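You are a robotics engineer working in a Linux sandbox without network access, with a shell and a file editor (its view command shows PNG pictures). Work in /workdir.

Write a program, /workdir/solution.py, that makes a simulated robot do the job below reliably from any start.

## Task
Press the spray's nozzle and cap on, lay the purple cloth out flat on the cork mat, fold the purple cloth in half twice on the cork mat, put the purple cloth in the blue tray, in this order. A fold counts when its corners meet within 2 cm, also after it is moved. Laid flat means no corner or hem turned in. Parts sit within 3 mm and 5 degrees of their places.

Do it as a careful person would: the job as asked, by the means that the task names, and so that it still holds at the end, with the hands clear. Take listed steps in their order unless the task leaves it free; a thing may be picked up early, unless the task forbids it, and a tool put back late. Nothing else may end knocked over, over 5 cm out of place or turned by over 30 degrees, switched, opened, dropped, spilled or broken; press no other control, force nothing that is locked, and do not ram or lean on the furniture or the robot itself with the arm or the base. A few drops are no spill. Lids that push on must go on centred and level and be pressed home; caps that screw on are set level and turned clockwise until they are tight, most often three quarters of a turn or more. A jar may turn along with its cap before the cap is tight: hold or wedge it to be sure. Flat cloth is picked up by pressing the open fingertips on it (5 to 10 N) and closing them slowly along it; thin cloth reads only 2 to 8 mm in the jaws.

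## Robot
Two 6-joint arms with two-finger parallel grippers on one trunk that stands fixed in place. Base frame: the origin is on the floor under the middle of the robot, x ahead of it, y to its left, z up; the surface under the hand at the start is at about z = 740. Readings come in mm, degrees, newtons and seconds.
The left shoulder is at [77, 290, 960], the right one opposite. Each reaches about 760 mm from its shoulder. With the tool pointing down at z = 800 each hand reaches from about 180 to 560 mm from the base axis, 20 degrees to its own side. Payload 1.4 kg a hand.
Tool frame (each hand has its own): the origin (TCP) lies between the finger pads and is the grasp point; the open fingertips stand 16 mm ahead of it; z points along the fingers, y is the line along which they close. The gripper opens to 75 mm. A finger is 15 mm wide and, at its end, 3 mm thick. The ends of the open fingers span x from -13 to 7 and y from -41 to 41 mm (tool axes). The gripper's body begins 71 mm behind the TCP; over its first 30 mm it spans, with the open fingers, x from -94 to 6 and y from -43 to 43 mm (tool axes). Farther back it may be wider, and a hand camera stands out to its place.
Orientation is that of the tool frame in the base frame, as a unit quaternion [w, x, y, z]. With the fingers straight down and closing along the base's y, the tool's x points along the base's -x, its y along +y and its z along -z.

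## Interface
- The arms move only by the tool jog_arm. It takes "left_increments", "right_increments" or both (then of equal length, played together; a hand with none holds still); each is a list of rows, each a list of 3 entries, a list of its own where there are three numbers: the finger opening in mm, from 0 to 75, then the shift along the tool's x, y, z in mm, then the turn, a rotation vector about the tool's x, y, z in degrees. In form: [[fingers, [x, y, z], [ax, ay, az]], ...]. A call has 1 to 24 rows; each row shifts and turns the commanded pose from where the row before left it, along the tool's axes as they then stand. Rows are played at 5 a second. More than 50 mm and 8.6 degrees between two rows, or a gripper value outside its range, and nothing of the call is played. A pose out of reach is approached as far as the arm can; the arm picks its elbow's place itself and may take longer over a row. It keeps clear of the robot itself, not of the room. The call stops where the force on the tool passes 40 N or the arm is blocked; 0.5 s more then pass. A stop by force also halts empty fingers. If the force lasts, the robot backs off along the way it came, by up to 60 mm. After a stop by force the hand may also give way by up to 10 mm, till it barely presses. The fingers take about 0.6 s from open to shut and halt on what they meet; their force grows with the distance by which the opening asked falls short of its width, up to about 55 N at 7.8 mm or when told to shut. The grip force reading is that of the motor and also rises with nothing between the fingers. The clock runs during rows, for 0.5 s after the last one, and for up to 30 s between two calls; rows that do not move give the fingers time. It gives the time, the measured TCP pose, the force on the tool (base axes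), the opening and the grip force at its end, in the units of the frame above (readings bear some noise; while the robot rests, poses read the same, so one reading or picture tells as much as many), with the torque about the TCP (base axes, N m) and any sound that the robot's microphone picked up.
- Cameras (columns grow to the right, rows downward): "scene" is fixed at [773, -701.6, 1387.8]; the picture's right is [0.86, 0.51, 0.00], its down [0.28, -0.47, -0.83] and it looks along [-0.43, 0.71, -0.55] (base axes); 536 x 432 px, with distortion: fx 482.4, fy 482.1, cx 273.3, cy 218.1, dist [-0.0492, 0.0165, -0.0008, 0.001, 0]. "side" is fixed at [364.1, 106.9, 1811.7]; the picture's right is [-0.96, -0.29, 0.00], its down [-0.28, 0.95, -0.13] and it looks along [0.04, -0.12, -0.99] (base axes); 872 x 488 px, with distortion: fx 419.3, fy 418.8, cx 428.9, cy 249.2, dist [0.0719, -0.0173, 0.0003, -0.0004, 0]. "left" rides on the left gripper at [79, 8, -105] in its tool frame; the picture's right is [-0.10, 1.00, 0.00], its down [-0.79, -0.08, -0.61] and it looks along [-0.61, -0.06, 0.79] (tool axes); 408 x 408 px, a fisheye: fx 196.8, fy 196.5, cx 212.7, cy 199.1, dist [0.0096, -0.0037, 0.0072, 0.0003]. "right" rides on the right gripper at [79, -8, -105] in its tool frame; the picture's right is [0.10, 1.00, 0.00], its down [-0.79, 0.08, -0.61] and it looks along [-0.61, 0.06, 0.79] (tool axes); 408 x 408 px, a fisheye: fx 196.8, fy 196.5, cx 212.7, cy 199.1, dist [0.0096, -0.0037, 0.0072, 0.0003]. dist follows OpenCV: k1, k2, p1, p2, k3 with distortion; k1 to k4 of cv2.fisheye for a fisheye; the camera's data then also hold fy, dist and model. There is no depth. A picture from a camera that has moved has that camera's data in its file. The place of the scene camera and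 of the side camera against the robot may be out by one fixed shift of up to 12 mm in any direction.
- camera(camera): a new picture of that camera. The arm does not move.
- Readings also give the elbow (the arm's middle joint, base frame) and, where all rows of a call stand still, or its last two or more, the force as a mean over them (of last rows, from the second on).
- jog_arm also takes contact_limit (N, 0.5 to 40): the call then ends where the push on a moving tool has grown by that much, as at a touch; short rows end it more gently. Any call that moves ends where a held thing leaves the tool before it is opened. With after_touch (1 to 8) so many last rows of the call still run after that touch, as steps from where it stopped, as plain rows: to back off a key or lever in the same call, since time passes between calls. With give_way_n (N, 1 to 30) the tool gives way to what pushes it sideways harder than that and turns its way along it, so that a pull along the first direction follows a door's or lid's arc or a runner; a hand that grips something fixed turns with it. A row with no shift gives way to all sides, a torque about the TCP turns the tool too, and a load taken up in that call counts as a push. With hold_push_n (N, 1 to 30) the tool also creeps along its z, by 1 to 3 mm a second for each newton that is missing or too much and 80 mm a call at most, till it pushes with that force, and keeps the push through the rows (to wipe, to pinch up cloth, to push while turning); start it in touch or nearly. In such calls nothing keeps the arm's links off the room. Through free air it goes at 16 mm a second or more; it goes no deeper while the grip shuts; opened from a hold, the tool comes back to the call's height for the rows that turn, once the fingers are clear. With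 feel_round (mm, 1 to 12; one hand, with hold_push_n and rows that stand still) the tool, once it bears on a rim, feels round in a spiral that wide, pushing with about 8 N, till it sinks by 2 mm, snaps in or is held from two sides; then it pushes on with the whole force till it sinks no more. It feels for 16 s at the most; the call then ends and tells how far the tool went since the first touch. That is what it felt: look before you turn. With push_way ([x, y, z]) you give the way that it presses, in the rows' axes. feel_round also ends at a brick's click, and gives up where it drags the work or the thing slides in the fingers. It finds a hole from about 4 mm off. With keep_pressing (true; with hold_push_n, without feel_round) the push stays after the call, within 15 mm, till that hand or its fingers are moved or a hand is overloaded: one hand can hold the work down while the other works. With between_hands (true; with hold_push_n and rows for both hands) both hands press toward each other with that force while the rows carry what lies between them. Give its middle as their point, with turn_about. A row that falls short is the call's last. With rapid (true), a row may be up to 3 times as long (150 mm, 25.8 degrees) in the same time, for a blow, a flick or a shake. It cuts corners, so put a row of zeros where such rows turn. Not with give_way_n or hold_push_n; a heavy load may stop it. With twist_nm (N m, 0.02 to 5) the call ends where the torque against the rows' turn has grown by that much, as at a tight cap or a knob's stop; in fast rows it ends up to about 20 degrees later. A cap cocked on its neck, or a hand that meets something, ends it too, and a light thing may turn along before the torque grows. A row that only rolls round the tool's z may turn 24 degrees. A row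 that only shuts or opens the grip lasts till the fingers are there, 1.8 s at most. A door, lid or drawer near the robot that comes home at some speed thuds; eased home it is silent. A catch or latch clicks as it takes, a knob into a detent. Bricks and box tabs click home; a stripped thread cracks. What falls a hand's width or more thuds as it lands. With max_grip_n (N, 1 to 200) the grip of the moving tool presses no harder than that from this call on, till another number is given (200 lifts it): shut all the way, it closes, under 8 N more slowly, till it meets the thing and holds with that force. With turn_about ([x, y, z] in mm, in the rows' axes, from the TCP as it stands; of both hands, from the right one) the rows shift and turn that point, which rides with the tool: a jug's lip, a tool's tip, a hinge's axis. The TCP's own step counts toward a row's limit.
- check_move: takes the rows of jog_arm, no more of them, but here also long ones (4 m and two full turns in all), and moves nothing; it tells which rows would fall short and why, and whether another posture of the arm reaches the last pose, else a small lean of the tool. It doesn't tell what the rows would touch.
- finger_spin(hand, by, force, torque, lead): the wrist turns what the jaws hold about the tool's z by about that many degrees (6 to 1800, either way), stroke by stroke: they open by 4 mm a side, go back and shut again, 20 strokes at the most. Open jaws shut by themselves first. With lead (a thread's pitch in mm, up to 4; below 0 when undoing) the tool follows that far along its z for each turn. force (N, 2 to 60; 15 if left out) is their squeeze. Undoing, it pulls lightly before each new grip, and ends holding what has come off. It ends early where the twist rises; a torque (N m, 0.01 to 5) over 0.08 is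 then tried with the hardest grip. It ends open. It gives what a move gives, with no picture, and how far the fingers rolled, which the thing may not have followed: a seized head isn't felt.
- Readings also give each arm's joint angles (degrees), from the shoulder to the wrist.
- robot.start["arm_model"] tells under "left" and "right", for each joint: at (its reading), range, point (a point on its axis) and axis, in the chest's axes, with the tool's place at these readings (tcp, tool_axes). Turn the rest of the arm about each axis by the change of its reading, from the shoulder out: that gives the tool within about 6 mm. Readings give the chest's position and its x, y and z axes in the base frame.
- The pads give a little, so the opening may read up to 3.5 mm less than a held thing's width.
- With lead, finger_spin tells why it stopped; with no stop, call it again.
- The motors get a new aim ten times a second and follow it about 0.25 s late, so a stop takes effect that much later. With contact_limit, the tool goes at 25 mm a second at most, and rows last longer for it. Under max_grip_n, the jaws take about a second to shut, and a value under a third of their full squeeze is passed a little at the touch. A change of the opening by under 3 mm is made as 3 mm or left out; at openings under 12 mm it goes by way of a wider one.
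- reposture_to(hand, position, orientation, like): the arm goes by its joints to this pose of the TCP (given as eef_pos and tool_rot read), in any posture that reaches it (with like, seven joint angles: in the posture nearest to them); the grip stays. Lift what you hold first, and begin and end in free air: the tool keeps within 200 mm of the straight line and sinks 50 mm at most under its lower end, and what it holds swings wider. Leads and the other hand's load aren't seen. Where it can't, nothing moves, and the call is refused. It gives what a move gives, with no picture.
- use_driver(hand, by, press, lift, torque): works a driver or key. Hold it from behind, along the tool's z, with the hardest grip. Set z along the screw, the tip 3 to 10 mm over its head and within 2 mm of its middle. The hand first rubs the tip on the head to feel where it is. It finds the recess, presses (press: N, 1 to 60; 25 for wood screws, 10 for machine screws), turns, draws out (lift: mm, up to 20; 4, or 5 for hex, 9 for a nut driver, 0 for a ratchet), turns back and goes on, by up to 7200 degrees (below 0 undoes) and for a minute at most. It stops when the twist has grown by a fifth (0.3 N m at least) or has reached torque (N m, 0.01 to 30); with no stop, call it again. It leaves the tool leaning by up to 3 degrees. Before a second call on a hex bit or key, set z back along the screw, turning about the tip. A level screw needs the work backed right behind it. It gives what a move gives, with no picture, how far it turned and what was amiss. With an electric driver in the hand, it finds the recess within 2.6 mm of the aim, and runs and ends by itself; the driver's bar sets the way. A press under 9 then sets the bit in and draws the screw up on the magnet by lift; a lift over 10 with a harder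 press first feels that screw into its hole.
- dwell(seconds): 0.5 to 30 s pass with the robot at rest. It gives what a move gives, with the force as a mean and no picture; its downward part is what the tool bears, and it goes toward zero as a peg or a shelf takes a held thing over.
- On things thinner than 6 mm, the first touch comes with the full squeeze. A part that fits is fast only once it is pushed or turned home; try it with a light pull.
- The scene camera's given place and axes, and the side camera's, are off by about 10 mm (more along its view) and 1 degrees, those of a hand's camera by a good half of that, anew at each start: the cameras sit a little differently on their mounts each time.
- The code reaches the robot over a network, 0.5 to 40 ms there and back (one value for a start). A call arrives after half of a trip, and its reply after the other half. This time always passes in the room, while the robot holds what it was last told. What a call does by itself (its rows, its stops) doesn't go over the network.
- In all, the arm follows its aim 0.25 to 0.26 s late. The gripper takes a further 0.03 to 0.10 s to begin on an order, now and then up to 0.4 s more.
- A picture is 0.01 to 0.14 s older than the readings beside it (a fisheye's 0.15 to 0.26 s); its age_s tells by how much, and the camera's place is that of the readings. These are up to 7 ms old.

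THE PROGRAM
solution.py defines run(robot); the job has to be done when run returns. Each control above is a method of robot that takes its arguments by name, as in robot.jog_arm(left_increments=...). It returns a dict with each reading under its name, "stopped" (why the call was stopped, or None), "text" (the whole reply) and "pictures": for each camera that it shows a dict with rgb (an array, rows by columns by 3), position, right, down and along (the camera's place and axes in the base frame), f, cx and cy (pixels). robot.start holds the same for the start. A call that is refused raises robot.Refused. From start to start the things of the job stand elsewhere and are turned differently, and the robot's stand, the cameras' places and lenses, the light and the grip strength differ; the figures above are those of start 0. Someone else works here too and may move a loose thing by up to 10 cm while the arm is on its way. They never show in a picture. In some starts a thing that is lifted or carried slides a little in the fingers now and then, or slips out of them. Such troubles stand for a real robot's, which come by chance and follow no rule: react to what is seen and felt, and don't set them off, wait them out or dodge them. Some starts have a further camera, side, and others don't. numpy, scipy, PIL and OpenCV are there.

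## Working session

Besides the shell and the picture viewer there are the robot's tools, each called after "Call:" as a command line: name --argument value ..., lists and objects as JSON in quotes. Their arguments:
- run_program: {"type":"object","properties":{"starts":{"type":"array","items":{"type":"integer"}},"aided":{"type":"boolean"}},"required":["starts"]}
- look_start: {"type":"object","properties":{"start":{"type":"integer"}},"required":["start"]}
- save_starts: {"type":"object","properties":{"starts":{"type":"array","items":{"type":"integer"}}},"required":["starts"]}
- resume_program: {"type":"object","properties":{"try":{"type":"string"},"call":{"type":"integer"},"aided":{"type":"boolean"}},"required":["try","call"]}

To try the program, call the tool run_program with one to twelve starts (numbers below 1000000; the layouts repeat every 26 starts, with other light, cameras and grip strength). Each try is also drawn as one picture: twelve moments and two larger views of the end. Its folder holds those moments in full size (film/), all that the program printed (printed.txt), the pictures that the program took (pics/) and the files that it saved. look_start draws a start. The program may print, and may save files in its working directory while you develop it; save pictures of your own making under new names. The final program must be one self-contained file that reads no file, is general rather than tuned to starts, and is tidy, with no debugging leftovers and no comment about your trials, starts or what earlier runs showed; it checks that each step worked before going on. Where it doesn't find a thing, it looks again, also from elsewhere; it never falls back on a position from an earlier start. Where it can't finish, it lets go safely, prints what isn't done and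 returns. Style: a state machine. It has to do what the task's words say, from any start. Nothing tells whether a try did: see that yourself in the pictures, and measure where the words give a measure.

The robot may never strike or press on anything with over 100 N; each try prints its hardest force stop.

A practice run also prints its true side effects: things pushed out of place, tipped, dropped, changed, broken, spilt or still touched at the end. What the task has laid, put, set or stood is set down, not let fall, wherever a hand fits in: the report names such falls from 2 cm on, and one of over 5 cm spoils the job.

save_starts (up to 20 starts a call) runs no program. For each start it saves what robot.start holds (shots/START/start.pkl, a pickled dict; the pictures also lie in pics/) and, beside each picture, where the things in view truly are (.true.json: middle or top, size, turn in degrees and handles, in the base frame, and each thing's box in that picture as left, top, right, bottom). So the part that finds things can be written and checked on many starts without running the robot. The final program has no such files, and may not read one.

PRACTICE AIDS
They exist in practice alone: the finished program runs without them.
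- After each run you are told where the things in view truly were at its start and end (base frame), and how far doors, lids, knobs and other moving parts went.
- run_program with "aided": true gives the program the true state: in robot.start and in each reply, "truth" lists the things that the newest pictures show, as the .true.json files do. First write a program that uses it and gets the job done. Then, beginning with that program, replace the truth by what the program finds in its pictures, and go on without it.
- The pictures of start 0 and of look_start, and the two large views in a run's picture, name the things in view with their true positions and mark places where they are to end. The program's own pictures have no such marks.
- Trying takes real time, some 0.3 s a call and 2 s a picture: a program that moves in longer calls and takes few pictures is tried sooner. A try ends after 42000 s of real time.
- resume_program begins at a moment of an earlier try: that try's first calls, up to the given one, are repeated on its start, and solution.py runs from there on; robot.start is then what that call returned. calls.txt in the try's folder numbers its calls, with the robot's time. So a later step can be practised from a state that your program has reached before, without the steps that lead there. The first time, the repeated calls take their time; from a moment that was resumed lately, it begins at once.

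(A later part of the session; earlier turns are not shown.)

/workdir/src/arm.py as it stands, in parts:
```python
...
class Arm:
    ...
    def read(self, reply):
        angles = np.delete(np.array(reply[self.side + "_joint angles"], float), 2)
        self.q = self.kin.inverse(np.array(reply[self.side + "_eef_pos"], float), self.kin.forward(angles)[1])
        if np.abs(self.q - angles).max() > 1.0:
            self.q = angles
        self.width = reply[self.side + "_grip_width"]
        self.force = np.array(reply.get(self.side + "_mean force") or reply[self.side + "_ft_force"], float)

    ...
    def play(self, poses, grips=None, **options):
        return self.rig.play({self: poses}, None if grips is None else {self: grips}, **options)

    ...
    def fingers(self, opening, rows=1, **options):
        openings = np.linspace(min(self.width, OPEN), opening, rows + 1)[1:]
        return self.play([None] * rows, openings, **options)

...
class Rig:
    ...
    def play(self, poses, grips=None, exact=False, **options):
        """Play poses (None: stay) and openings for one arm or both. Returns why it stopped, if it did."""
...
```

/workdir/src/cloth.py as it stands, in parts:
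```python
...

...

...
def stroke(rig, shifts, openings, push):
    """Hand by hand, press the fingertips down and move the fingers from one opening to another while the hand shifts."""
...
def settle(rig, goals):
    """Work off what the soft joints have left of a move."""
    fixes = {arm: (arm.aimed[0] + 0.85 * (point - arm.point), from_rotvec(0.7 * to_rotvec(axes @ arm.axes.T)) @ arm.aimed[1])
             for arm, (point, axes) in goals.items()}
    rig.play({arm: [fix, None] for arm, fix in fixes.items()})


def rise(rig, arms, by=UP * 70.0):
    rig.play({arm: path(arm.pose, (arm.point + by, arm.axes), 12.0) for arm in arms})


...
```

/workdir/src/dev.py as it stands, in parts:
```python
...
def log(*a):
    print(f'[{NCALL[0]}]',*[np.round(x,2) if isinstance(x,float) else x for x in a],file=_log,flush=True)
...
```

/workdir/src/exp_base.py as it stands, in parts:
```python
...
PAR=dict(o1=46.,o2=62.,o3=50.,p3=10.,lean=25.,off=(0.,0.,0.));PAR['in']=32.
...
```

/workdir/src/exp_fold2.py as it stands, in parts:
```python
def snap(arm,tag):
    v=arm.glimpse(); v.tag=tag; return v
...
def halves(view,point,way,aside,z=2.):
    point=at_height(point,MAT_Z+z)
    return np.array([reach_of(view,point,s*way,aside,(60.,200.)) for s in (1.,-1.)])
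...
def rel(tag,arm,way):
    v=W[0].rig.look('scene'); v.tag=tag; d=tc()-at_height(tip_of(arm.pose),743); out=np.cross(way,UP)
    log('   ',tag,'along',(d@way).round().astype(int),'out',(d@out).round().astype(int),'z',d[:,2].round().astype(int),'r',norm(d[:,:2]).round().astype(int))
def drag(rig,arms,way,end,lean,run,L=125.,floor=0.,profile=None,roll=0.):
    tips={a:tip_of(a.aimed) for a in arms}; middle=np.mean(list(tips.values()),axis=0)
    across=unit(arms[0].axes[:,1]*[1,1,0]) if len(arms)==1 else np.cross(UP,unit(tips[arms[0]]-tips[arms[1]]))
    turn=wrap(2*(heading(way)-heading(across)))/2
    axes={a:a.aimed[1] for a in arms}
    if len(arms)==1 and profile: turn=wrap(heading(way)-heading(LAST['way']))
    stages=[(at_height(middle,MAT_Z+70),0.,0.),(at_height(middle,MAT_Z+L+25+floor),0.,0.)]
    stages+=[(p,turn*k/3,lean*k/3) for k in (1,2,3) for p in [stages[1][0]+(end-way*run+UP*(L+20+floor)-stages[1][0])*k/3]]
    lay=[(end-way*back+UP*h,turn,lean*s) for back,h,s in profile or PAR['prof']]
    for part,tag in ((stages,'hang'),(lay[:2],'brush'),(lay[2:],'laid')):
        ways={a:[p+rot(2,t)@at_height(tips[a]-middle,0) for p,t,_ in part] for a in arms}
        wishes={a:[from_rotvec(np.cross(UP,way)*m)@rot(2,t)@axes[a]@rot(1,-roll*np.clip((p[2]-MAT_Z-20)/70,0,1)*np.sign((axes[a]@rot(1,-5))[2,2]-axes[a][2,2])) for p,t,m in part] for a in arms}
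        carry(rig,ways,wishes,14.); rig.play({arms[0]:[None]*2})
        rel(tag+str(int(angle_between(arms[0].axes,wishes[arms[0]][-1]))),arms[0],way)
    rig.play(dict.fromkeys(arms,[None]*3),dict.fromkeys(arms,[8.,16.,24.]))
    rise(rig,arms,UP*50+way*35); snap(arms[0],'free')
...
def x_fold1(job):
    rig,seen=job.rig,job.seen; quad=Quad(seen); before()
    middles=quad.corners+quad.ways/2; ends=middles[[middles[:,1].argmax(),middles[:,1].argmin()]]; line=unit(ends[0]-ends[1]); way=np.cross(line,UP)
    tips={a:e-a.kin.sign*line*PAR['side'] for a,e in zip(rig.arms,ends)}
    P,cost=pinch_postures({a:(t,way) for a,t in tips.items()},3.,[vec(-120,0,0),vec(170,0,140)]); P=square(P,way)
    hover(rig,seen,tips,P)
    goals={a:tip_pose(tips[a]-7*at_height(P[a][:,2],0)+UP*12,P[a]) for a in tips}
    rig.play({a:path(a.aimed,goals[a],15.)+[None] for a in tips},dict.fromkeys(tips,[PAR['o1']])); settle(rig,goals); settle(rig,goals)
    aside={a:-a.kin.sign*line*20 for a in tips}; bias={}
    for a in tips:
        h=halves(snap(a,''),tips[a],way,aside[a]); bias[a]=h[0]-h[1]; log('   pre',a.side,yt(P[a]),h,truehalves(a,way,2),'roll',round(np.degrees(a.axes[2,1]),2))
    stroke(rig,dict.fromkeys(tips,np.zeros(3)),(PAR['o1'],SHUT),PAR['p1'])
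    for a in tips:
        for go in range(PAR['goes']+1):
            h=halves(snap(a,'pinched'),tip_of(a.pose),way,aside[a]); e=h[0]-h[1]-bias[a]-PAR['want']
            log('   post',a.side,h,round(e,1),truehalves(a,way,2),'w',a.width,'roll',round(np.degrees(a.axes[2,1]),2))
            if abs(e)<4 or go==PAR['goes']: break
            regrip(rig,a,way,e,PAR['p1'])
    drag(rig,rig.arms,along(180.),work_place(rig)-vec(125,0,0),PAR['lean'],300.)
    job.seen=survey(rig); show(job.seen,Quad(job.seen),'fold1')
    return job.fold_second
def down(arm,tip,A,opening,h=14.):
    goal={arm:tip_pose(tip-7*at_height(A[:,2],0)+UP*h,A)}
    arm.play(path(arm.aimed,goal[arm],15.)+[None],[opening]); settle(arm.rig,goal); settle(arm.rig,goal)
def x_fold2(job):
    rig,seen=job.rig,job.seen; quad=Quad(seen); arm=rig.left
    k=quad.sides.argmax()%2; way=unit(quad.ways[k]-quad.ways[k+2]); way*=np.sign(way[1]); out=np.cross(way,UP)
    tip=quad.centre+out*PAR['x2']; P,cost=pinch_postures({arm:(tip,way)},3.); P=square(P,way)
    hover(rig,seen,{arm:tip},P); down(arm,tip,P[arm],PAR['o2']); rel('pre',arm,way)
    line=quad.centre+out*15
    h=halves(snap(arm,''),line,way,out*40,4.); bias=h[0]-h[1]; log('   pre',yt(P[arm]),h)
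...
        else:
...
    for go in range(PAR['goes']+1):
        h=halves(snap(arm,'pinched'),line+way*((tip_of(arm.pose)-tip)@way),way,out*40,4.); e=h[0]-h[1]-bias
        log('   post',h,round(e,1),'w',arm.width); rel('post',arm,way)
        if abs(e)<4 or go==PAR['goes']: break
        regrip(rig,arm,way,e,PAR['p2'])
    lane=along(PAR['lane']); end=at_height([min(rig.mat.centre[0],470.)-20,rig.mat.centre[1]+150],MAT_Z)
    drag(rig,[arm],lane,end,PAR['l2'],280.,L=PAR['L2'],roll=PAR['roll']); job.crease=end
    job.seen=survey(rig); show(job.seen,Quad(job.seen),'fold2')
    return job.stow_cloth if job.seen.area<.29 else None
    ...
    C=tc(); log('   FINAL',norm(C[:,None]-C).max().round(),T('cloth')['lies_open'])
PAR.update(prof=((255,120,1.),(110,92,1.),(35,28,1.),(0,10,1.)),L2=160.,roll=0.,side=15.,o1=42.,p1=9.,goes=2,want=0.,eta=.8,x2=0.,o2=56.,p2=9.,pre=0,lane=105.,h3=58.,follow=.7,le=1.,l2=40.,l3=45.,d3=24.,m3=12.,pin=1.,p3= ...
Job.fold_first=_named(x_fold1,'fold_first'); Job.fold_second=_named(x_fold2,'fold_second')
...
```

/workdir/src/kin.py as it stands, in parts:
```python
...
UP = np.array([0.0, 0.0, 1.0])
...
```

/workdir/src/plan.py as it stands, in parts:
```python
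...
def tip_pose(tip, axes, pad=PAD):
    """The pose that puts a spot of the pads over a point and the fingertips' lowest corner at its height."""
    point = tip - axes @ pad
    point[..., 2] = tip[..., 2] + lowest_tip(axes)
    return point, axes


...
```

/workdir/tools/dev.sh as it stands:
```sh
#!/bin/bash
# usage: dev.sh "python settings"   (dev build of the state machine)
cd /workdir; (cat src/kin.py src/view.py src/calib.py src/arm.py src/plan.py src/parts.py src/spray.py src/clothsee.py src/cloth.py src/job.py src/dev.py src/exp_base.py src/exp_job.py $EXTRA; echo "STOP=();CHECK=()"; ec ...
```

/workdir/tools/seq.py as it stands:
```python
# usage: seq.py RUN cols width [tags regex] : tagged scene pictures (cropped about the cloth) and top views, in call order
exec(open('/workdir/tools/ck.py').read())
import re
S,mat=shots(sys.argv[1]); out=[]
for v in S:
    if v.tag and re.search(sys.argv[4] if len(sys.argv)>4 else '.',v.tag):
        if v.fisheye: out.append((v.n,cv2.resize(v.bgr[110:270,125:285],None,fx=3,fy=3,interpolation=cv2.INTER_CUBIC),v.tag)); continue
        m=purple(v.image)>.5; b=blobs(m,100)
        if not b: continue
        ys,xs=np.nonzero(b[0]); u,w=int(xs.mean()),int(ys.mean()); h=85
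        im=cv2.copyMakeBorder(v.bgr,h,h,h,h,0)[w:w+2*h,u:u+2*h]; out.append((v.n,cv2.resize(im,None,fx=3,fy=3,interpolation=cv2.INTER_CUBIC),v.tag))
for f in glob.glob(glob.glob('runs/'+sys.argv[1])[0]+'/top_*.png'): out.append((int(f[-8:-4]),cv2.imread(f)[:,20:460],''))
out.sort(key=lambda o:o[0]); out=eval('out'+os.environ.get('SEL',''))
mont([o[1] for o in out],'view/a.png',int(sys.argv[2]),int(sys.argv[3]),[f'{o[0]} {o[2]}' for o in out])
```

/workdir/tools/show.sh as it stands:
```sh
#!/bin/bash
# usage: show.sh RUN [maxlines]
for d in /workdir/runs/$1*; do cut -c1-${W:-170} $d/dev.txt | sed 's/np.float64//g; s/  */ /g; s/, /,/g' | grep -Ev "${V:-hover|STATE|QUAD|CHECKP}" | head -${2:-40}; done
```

```bash
cd /workdir && r=$(ls runs | tail -1 | cut -c1-3); echo $r; V='hover|STATE|TRUE|CHECK|END|tray' tools/show.sh $r 28; tools/py tools/seq.py ${r}_start4 7 230 'hang|brush|laid|pinched|free|tow|end'
```

```text
034
[245] VARIANT {'pre': 40.0,'o2': 52.0,'x2': 25.0,'roll': 8.0,'L2': 150.0}
[258] pre along [ 138 143 -150 -152] out [48 51 46 34] z [8 1 7 4] r [146 151 157 156]
[260] pre (-1,30) [150.5 152. ]
[266] w 2.8
[267] precrease along [ 140 147 -141 -143] out [109 111 112 101] z [7 1 8 5] r [177 184 180 176]
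[275] post [127. 130.] -1.5 w 6.0
[276] post along [ 107 131 -133 -135] out [52 41 42 31] z [10 1 8 5] r [119 137 139 139]
[280] hang2 along [ 27 -4 -34 -38] out [38 54 59 44] z [51 30 31 34] r [47 54 68 59]
[283] brush2 along [-33 -85 -97 -98] out [32 55 52 41] z [1 3 3 3] r [ 46 101 110 106]
[286] laid0 along [ -92 -121 -130 -127] out [45 50 45 36] z [ 3 6 9 10] r [102 131 137 132]
[295] QUAD fold2 area 0.24 sides [154. 153.6 133.4 139.8] gaps [8.9 7.1 4.7 8.3] wob 6.6
[295] MISS2 fold2 lean None max 39 first [[-14.0,27.0,-4.0],[-9.0,-1.0,-1.0]] second [[2.0,-38.0,5.0],[-3.0,-10.0,2.0]]
[311] pre along [-108 -139 -147 -145] out [56 60 53 44] z [2 6 8 7] r [122 151 156 151]
[314] w 2.0 (20,25)
[315] post along [-102 -132 -141 -134] out [54 55 50 43] z [1 6 8 9] r [115 143 149 140]
[316] FAILED the cloth was not carried all the way (it left the fingers)
```

View /workdir/view/a.png

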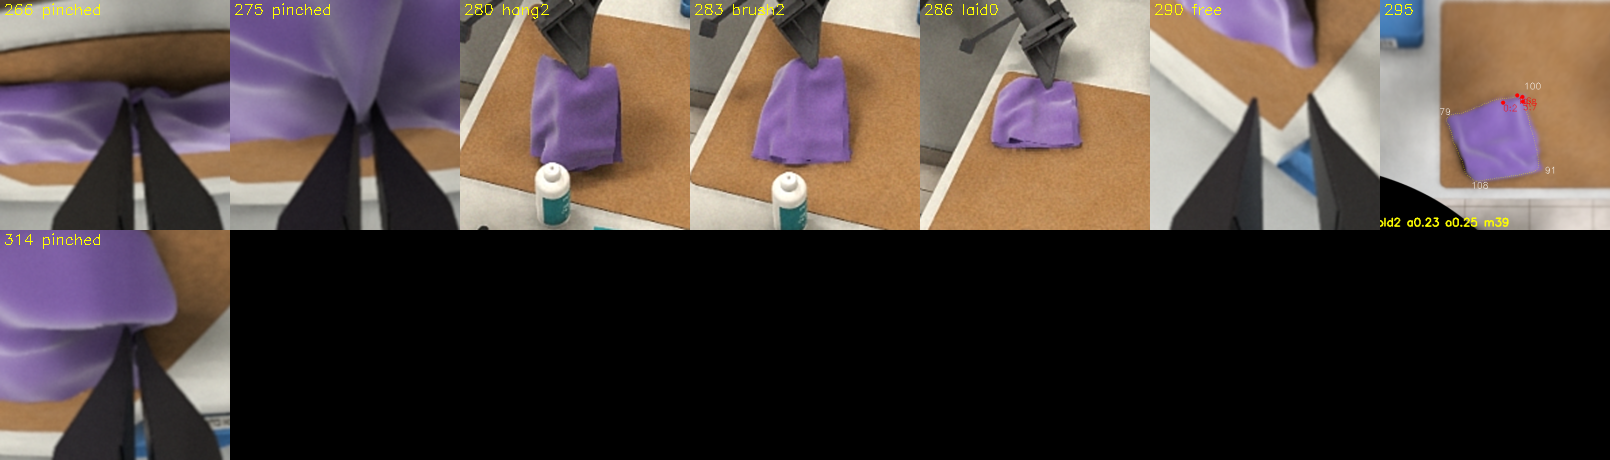

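```bash
cd /workdir
python3 - <<'E'
s=open('src/cloth.py').read()
s=s.replace("SHUT, EMPTY = 1.5, 2.0","SHUT, EMPTY = 1.5, 1.8")
open('src/cloth.py','w').write(s)
s=open('src/exp_fold2.py').read()
a=s.index("    if PAR['pre']:"); b=s.index("    for go in range(PAR['goes']+1):\n        h=halves(snap(arm,'pinched'),line")
s=s[:a]+'''    for n,(x,o,push) in enumerate(PAR['walk']):
        if n: arm.fingers(o,2); rise(rig,[arm],UP*12)
        down(arm,quad.centre+out*x,P[arm],o,16.)
        if push>0: stroke(rig,{arm:np.zeros(3)},(o,SHUT),push)
        else:
            g={arm:tip_pose(quad.centre+out*x-UP*push,P[arm])}; arm.play([g[arm],None]); settle(rig,g); arm.fingers(SHUT,7); arm.play([None]*2)
        if n<len(PAR['walk'])-1: snap(arm,'pinched'); log('   w',arm.width); rel('walk',arm,way)
'''+s[b:]
s=s.replace("((run-20,L-5,1.),((run+70)/2,(L+55)/2,1.),(90,58,1.),(35,24,PAR['le']),(0,10,PAR['le']))","PAR['prof']")
s=s.replace("PAR.update(L2","PAR.update(prof=((255,120,1.),(110,92,1.),(35,28,1.),(0,10,1.)),L2")
open('src/exp_fold2.py','w').write(s)
E
EXTRA="src/exp_fold2.py" tools/dev.sh "CHECK=('fold_second','stow_cloth');NOSPRAY=1;NOREC=1;SPY=1;TMAX=480;TAG='g';VARIANTS=[dict(walk=[(-54,70,8),(-15,50,-7),(22,44,-7)],x2=22.,roll=8.,L2=145.,l2=20.,goes=0)]"
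```

```text
(no output)
```

Call:
resume_program --try "030_start4" --call 245 --aided true

```text
start 4: the program ran to its end; ended at 460 s after 98 calls; force stops 0; side effects: none; picture: runs/035_start4/film.png
truly, at the start (base frame, mm): screen spray bottle middle [515.0, -283.0, 797.0], turned 98.0 degrees; black spray nozzle middle [438.0, -335.0, 748.0], turned 107.0 degrees; teal spray cap middle [590.0, -305.0, 753.0], turned -175.0 degrees; purple cloth middle [493.0, 298.0, 759.0], its own corners [[562.0, 332.0, 746.0], [539.0, 253.0, 741.0], [437.0, 276.0, 741.0], [420.0, 395.0, 741.0]], 26% lying open; cork mat top [538.0, -70.0, 743.0], turned -90.0 degrees; blue tray top [733.0, 260.0, 744.0], turned -90.0 degrees
truly, at the end (base frame, mm): screen spray bottle middle [515.0, -283.0, 797.0], turned 98.0 degrees; black spray nozzle middle [438.0, -335.0, 748.0], turned 107.0 degrees; teal spray cap middle [590.0, -305.0, 753.0], turned -175.0 degrees; purple cloth middle [738.0, 268.0, 749.0], its own corners [[824.0, 224.0, 745.0], [814.0, 212.0, 749.0], [822.0, 210.0, 753.0], [810.0, 208.0, 751.0]], 26% lying open; cork mat top [538.0, -70.0, 743.0], turned -90.0 degrees; blue tray top [733.0, 260.0, 744.0], turned -90.0 degrees; blue tray middle [733.0, 260.0, 755.0], turned -90.0 degrees; new display middle [491.0, -456.0, 755.0], turned -90.0 degrees; small parts board middle [563.0, -456.0, 746.0], turned -90.0 degrees
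```

```bash
cd /workdir && r=$(ls runs | tail -1 | cut -c1-3); echo $r; V='hover|STATE|TRUE|CHECK|END|tray|VARI' tools/show.sh $r 28; tools/py tools/seq.py ${r}_start4 7 230 'hang|brush|laid|pinched|tow|end'
```

```text
035
[258] pre along [ 139 144 -148 -150] out [51 54 50 38] z [8 1 7 4] r [148 154 156 155]
[260] pre (-1,30) [150.5 153. ]
[266] w 3.4
[267] walk along [ 136 144 -142 -142] out [96 99 98 87] z [8 1 8 5] r [167 175 173 167]
[278] w 3.3
[279] walk along [ 136 143 -144 -145] out [65 67 69 57] z [7 1 7 4] r [151 158 160 156]
[290] post [135. 138.] -0.5 w 3.3
[291] post along [ 127 134 -138 -139] out [32 35 37 26] z [8 1 8 5] r [131 138 143 142]
[295] hang14 along [ 26 12 1 -13] out [52 58 69 61] z [43 38 39 41] r [59 59 69 63]
[298] brush0 along [ -73 -81 -93 -100] out [75 60 72 58] z [1 5 3 3] r [104 101 118 116]
[301] laid1 along [-116 -125 -131 -135] out [64 50 62 48] z [1 3 7 7] r [132 135 145 143]
[310] QUAD fold2 area 0.24 sides [142.8 148.1 154.9 146.4] gaps [10. 4.8 4.8 10. ] wob 7.1
[310] MISS2 fold2 lean None max 25 first [[10.0,13.0,-2.0],[-13.0,-8.0,-1.0]] second [[-11.0,-22.0,6.0],[12.0,-1.0,5.0]]
[326] pre along [-129 -138 -143 -147] out [80 66 77 62] z [1 3 8 7] r [152 153 163 159]
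[329] w 4.2 (18,25)
[330] post along [-117 -126 -132 -135] out [77 63 74 59] z [1 3 8 7] r [140 141 151 147]
[332] tow2 along [-122 -118 -129 -120] out [-28 -44 -40 -51] z [1 4 9 5] r [125 126 135 131]
[334] tow9 along [-125 -130 -137 -136] out [48 33 43 29] z [-2 0 5 2] r [134 135 144 139]
[336] tow9 along [ -94 -105 -107 -108] out [102 91 99 86] z [ 2 6 11 8] r [138 138 145 138]
[338] tow7 along [ -98 -110 -112 -114] out [107 97 105 93] z [ 2 6 10 8] r [145 146 153 147]
[343] end along [-102 -114 -116 -118] out [107 97 105 92] z [ 2 6 10 8] r [148 150 156 150]
[343] FINAL 22.0 0.26
```

View /workdir/view/a.png

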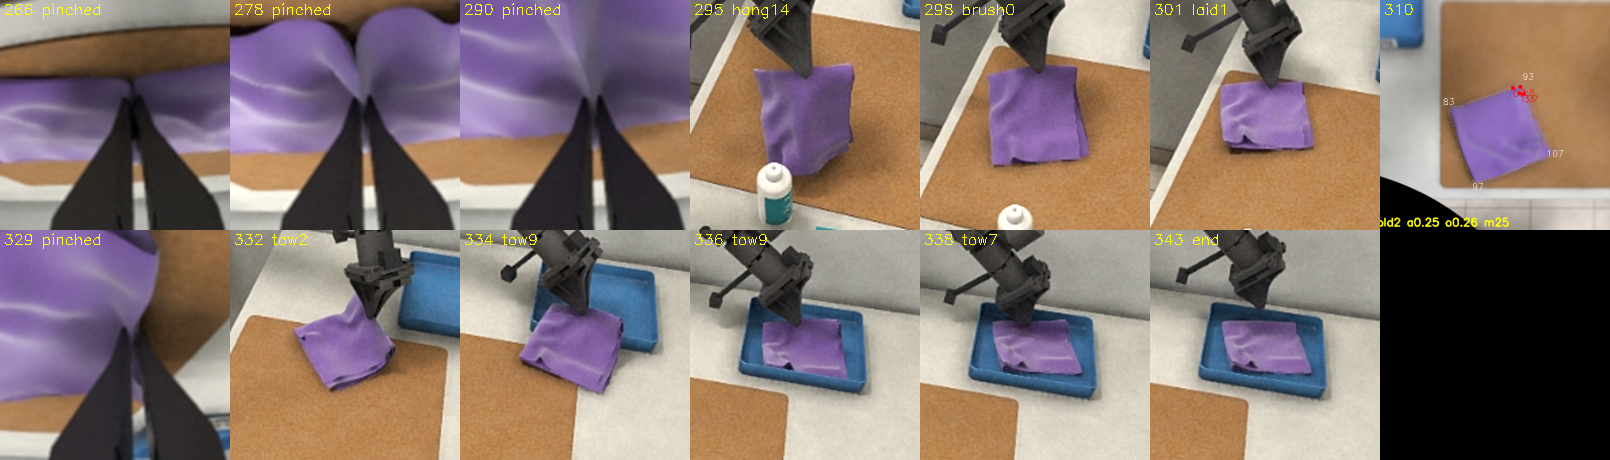

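```bash
cd /workdir
grep -n "def peek" -A22 src/spray.py; sed -n 1,90p src/kin.py | grep -E "^def |^[A-Z_, ]+=|\"\"\"" | head -40; grep -n "def locate" -A32 src/calib.py; nproc; df -h /workdir | tail -1; du -sh runs
```

```text
22:def peek(arm, point, yaw, distance=170.0):
23-    """A close view of a point, as near as may be along a heading, past the bottle."""
24-    origin = arm.model.camera_mount()[0]
25-    options = []
26-    for more in (0.0, 50.0, 110.0, 180.0):
27-        points = point - POSTURES @ (origin + (distance + more) * vec(-0.36, 0.0, 0.93))
28-        cost = np.abs(wrap(YAWS - yaw)) + np.abs(TILTS - 25.0) + 0.25 * more + strain(arm, points, POSTURES, (0.0, -25.0))
29-        sight = point + (points + POSTURES @ origin - point) * np.linspace(0.1, 0.9, 9)[:, None, None]
30-        for place, radius, top in arm.rig.posts.values():
31-            if norm((place - point)[:2]) > radius:
32-                cost += 150.0 * ((norm((sight - place)[..., :2]) < radius + 16.0) & (sight[..., 2] < top + 10.0)).any(0)
33-        cost += 1000.0 * ((points[:, 2] - lowest_tip(POSTURES) < 820.0) | clash(arm.rig.posts, points - UP * 50.0, 35.0))
34-        options.append((cost.min(), points[cost.argmin()], POSTURES[cost.argmin()]))
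35-    cost, *pose = min(options, key=lambda option: option[0])
36-    if cost > 1000.0:
37-        raise Failed("the hand cannot get a close view")
38-    glide(arm.rig, {arm: pose})
39-    return arm.look()
40-
41-
42-def close_in(arm, part, goal, axes, opening=None):
43-    """Come straight down to a pose that goes with a part, placing the part against the hand on the way."""
44-    glide(arm.rig, {arm: (goal() + UP * 70.0, axes)}, None if opening is None else {arm: [opening]})
UP = np.array([0.0, 0.0, 1.0])
TOOL_DOWN = np.diag([-1.0, 1.0, -1.0])
def vec(*values):
def norm(v):
def unit(v):
def wrap(degrees):
def rot(axis, degrees):
    """Rotation matrices about the x, y or z axis (0, 1, 2)."""
def from_rotvec(degrees):
def to_rotvec(matrix):
def apply(matrix, v):
def heading(v):
def along(degrees):
def at_height(point, z):
def tool_axes(yaw, tilt, lean=0.0):
    """The tool pointing down, tilted forward toward the heading yaw; the jaws close across it."""
    """Closed-form model of one arm; joints are yaw, shoulder, elbow, wrist pitch, yaw, roll."""
    SHOULDER_OUT, UPPER, FORE, FORE_UP, WRIST = 20.0, 264.0, 245.0, 60.0, 74.0
    TCP = vec(44.0, 0.0, 166.3)
        """Shoulder, elbow, two wrist points, TCP and the tool's axes."""
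103:    def locate(self, view, spread):
104-        """Move a view to where the mat's edges say it is, within spread (degrees, mm) of its place.
105-
106-        Returns the information matrix of the edges alone, or None if they don't fit."""
107-        rays = view.local_rays(mat_edges(view))
108-        if len(rays) < 40:
109-            return None
110-        prior = np.repeat(spread, 3)
111-
112-        def misfit(x, rays):
113-            return self.edge_misfit(rays, view.origin + x[3:], from_rotvec(x[:3]) @ view.axes)[0] * view.focal[0]
114-
115-        x = np.zeros(6)
116-        for scale in (8.0, 2.5, 0.8, 0.3):
117-            for _ in range(6):
118-                miss = misfit(x, rays)
119-                slope = np.column_stack([(misfit(x + d, rays) - miss) / 1e-3 for d in np.eye(6) * 1e-3])
120-                straight = self.edge_misfit(rays, view.origin + x[3:], from_rotvec(x[:3]) @ view.axes)[1]
121-                weight = straight * (np.abs(slope).max(1) < 50.0) / (scale ** 2 + miss ** 2) / 4.0
122-                information = slope.T @ (slope * weight[:, None])
123-                x -= np.linalg.solve(information + np.diag(prior ** -2.0), slope.T @ (weight * miss) + x / prior ** 2)
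124-        if np.mean(np.abs(misfit(x, rays)) < 0.8) < 0.6 or np.abs(x / prior).max() > 6.0:
125-            return None
126-        view.origin, view.axes = view.origin + x[3:], from_rotvec(x[:3]) @ view.axes
127-        return information
128-
129-
130-def finger_tips(view, expected):
131-    """Pixels of the two dark fingertips near where they are expected, or None."""
132-    found = []
133-    for u, v in np.round(expected).astype(int):
134-        patch = cv2.resize(view.image[v - 30:v + 40, u - 30:u + 30, 0], None, fx=4, fy=4, interpolation=cv2.INTER_CUBIC)
135-        parts = [part for part in blobs(patch < 0.7 * np.median(patch[:40]), 2000) if part[-1].any()]
2
/dev/vda        252G  5.0G   77G   7% /
3.4G	runs
```

```bash
cd /workdir && wc -l src/*.py && cat tools/dev.sh
```

```text
   188 src/arm.py
    42 src/arm0.py
   223 src/calib.py
   332 src/cloth.py
   134 src/clothsee.py
    96 src/dev.py
    14 src/dev0.py
    49 src/exp_base.py
    42 src/exp_fold.py
   104 src/exp_fold2.py
    28 src/exp_job.py
    47 src/exp_mount.py
    27 src/exp_prim.py
     7 src/exp_spray.py
   235 src/job.py
   138 src/kin.py
   182 src/parts.py
   156 src/plan.py
   247 src/spray.py
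    70 src/view.py
  2361 total
#!/bin/bash
# usage: dev.sh "python settings"   (dev build of the state machine)
cd /workdir; (cat src/kin.py src/view.py src/calib.py src/arm.py src/plan.py src/parts.py src/spray.py src/clothsee.py src/cloth.py src/job.py src/dev.py src/exp_base.py src/exp_job.py $EXTRA; echo "STOP=();CHECK=()"; echo "$1") > solution.py; python3 -m py_compile solution.py
```

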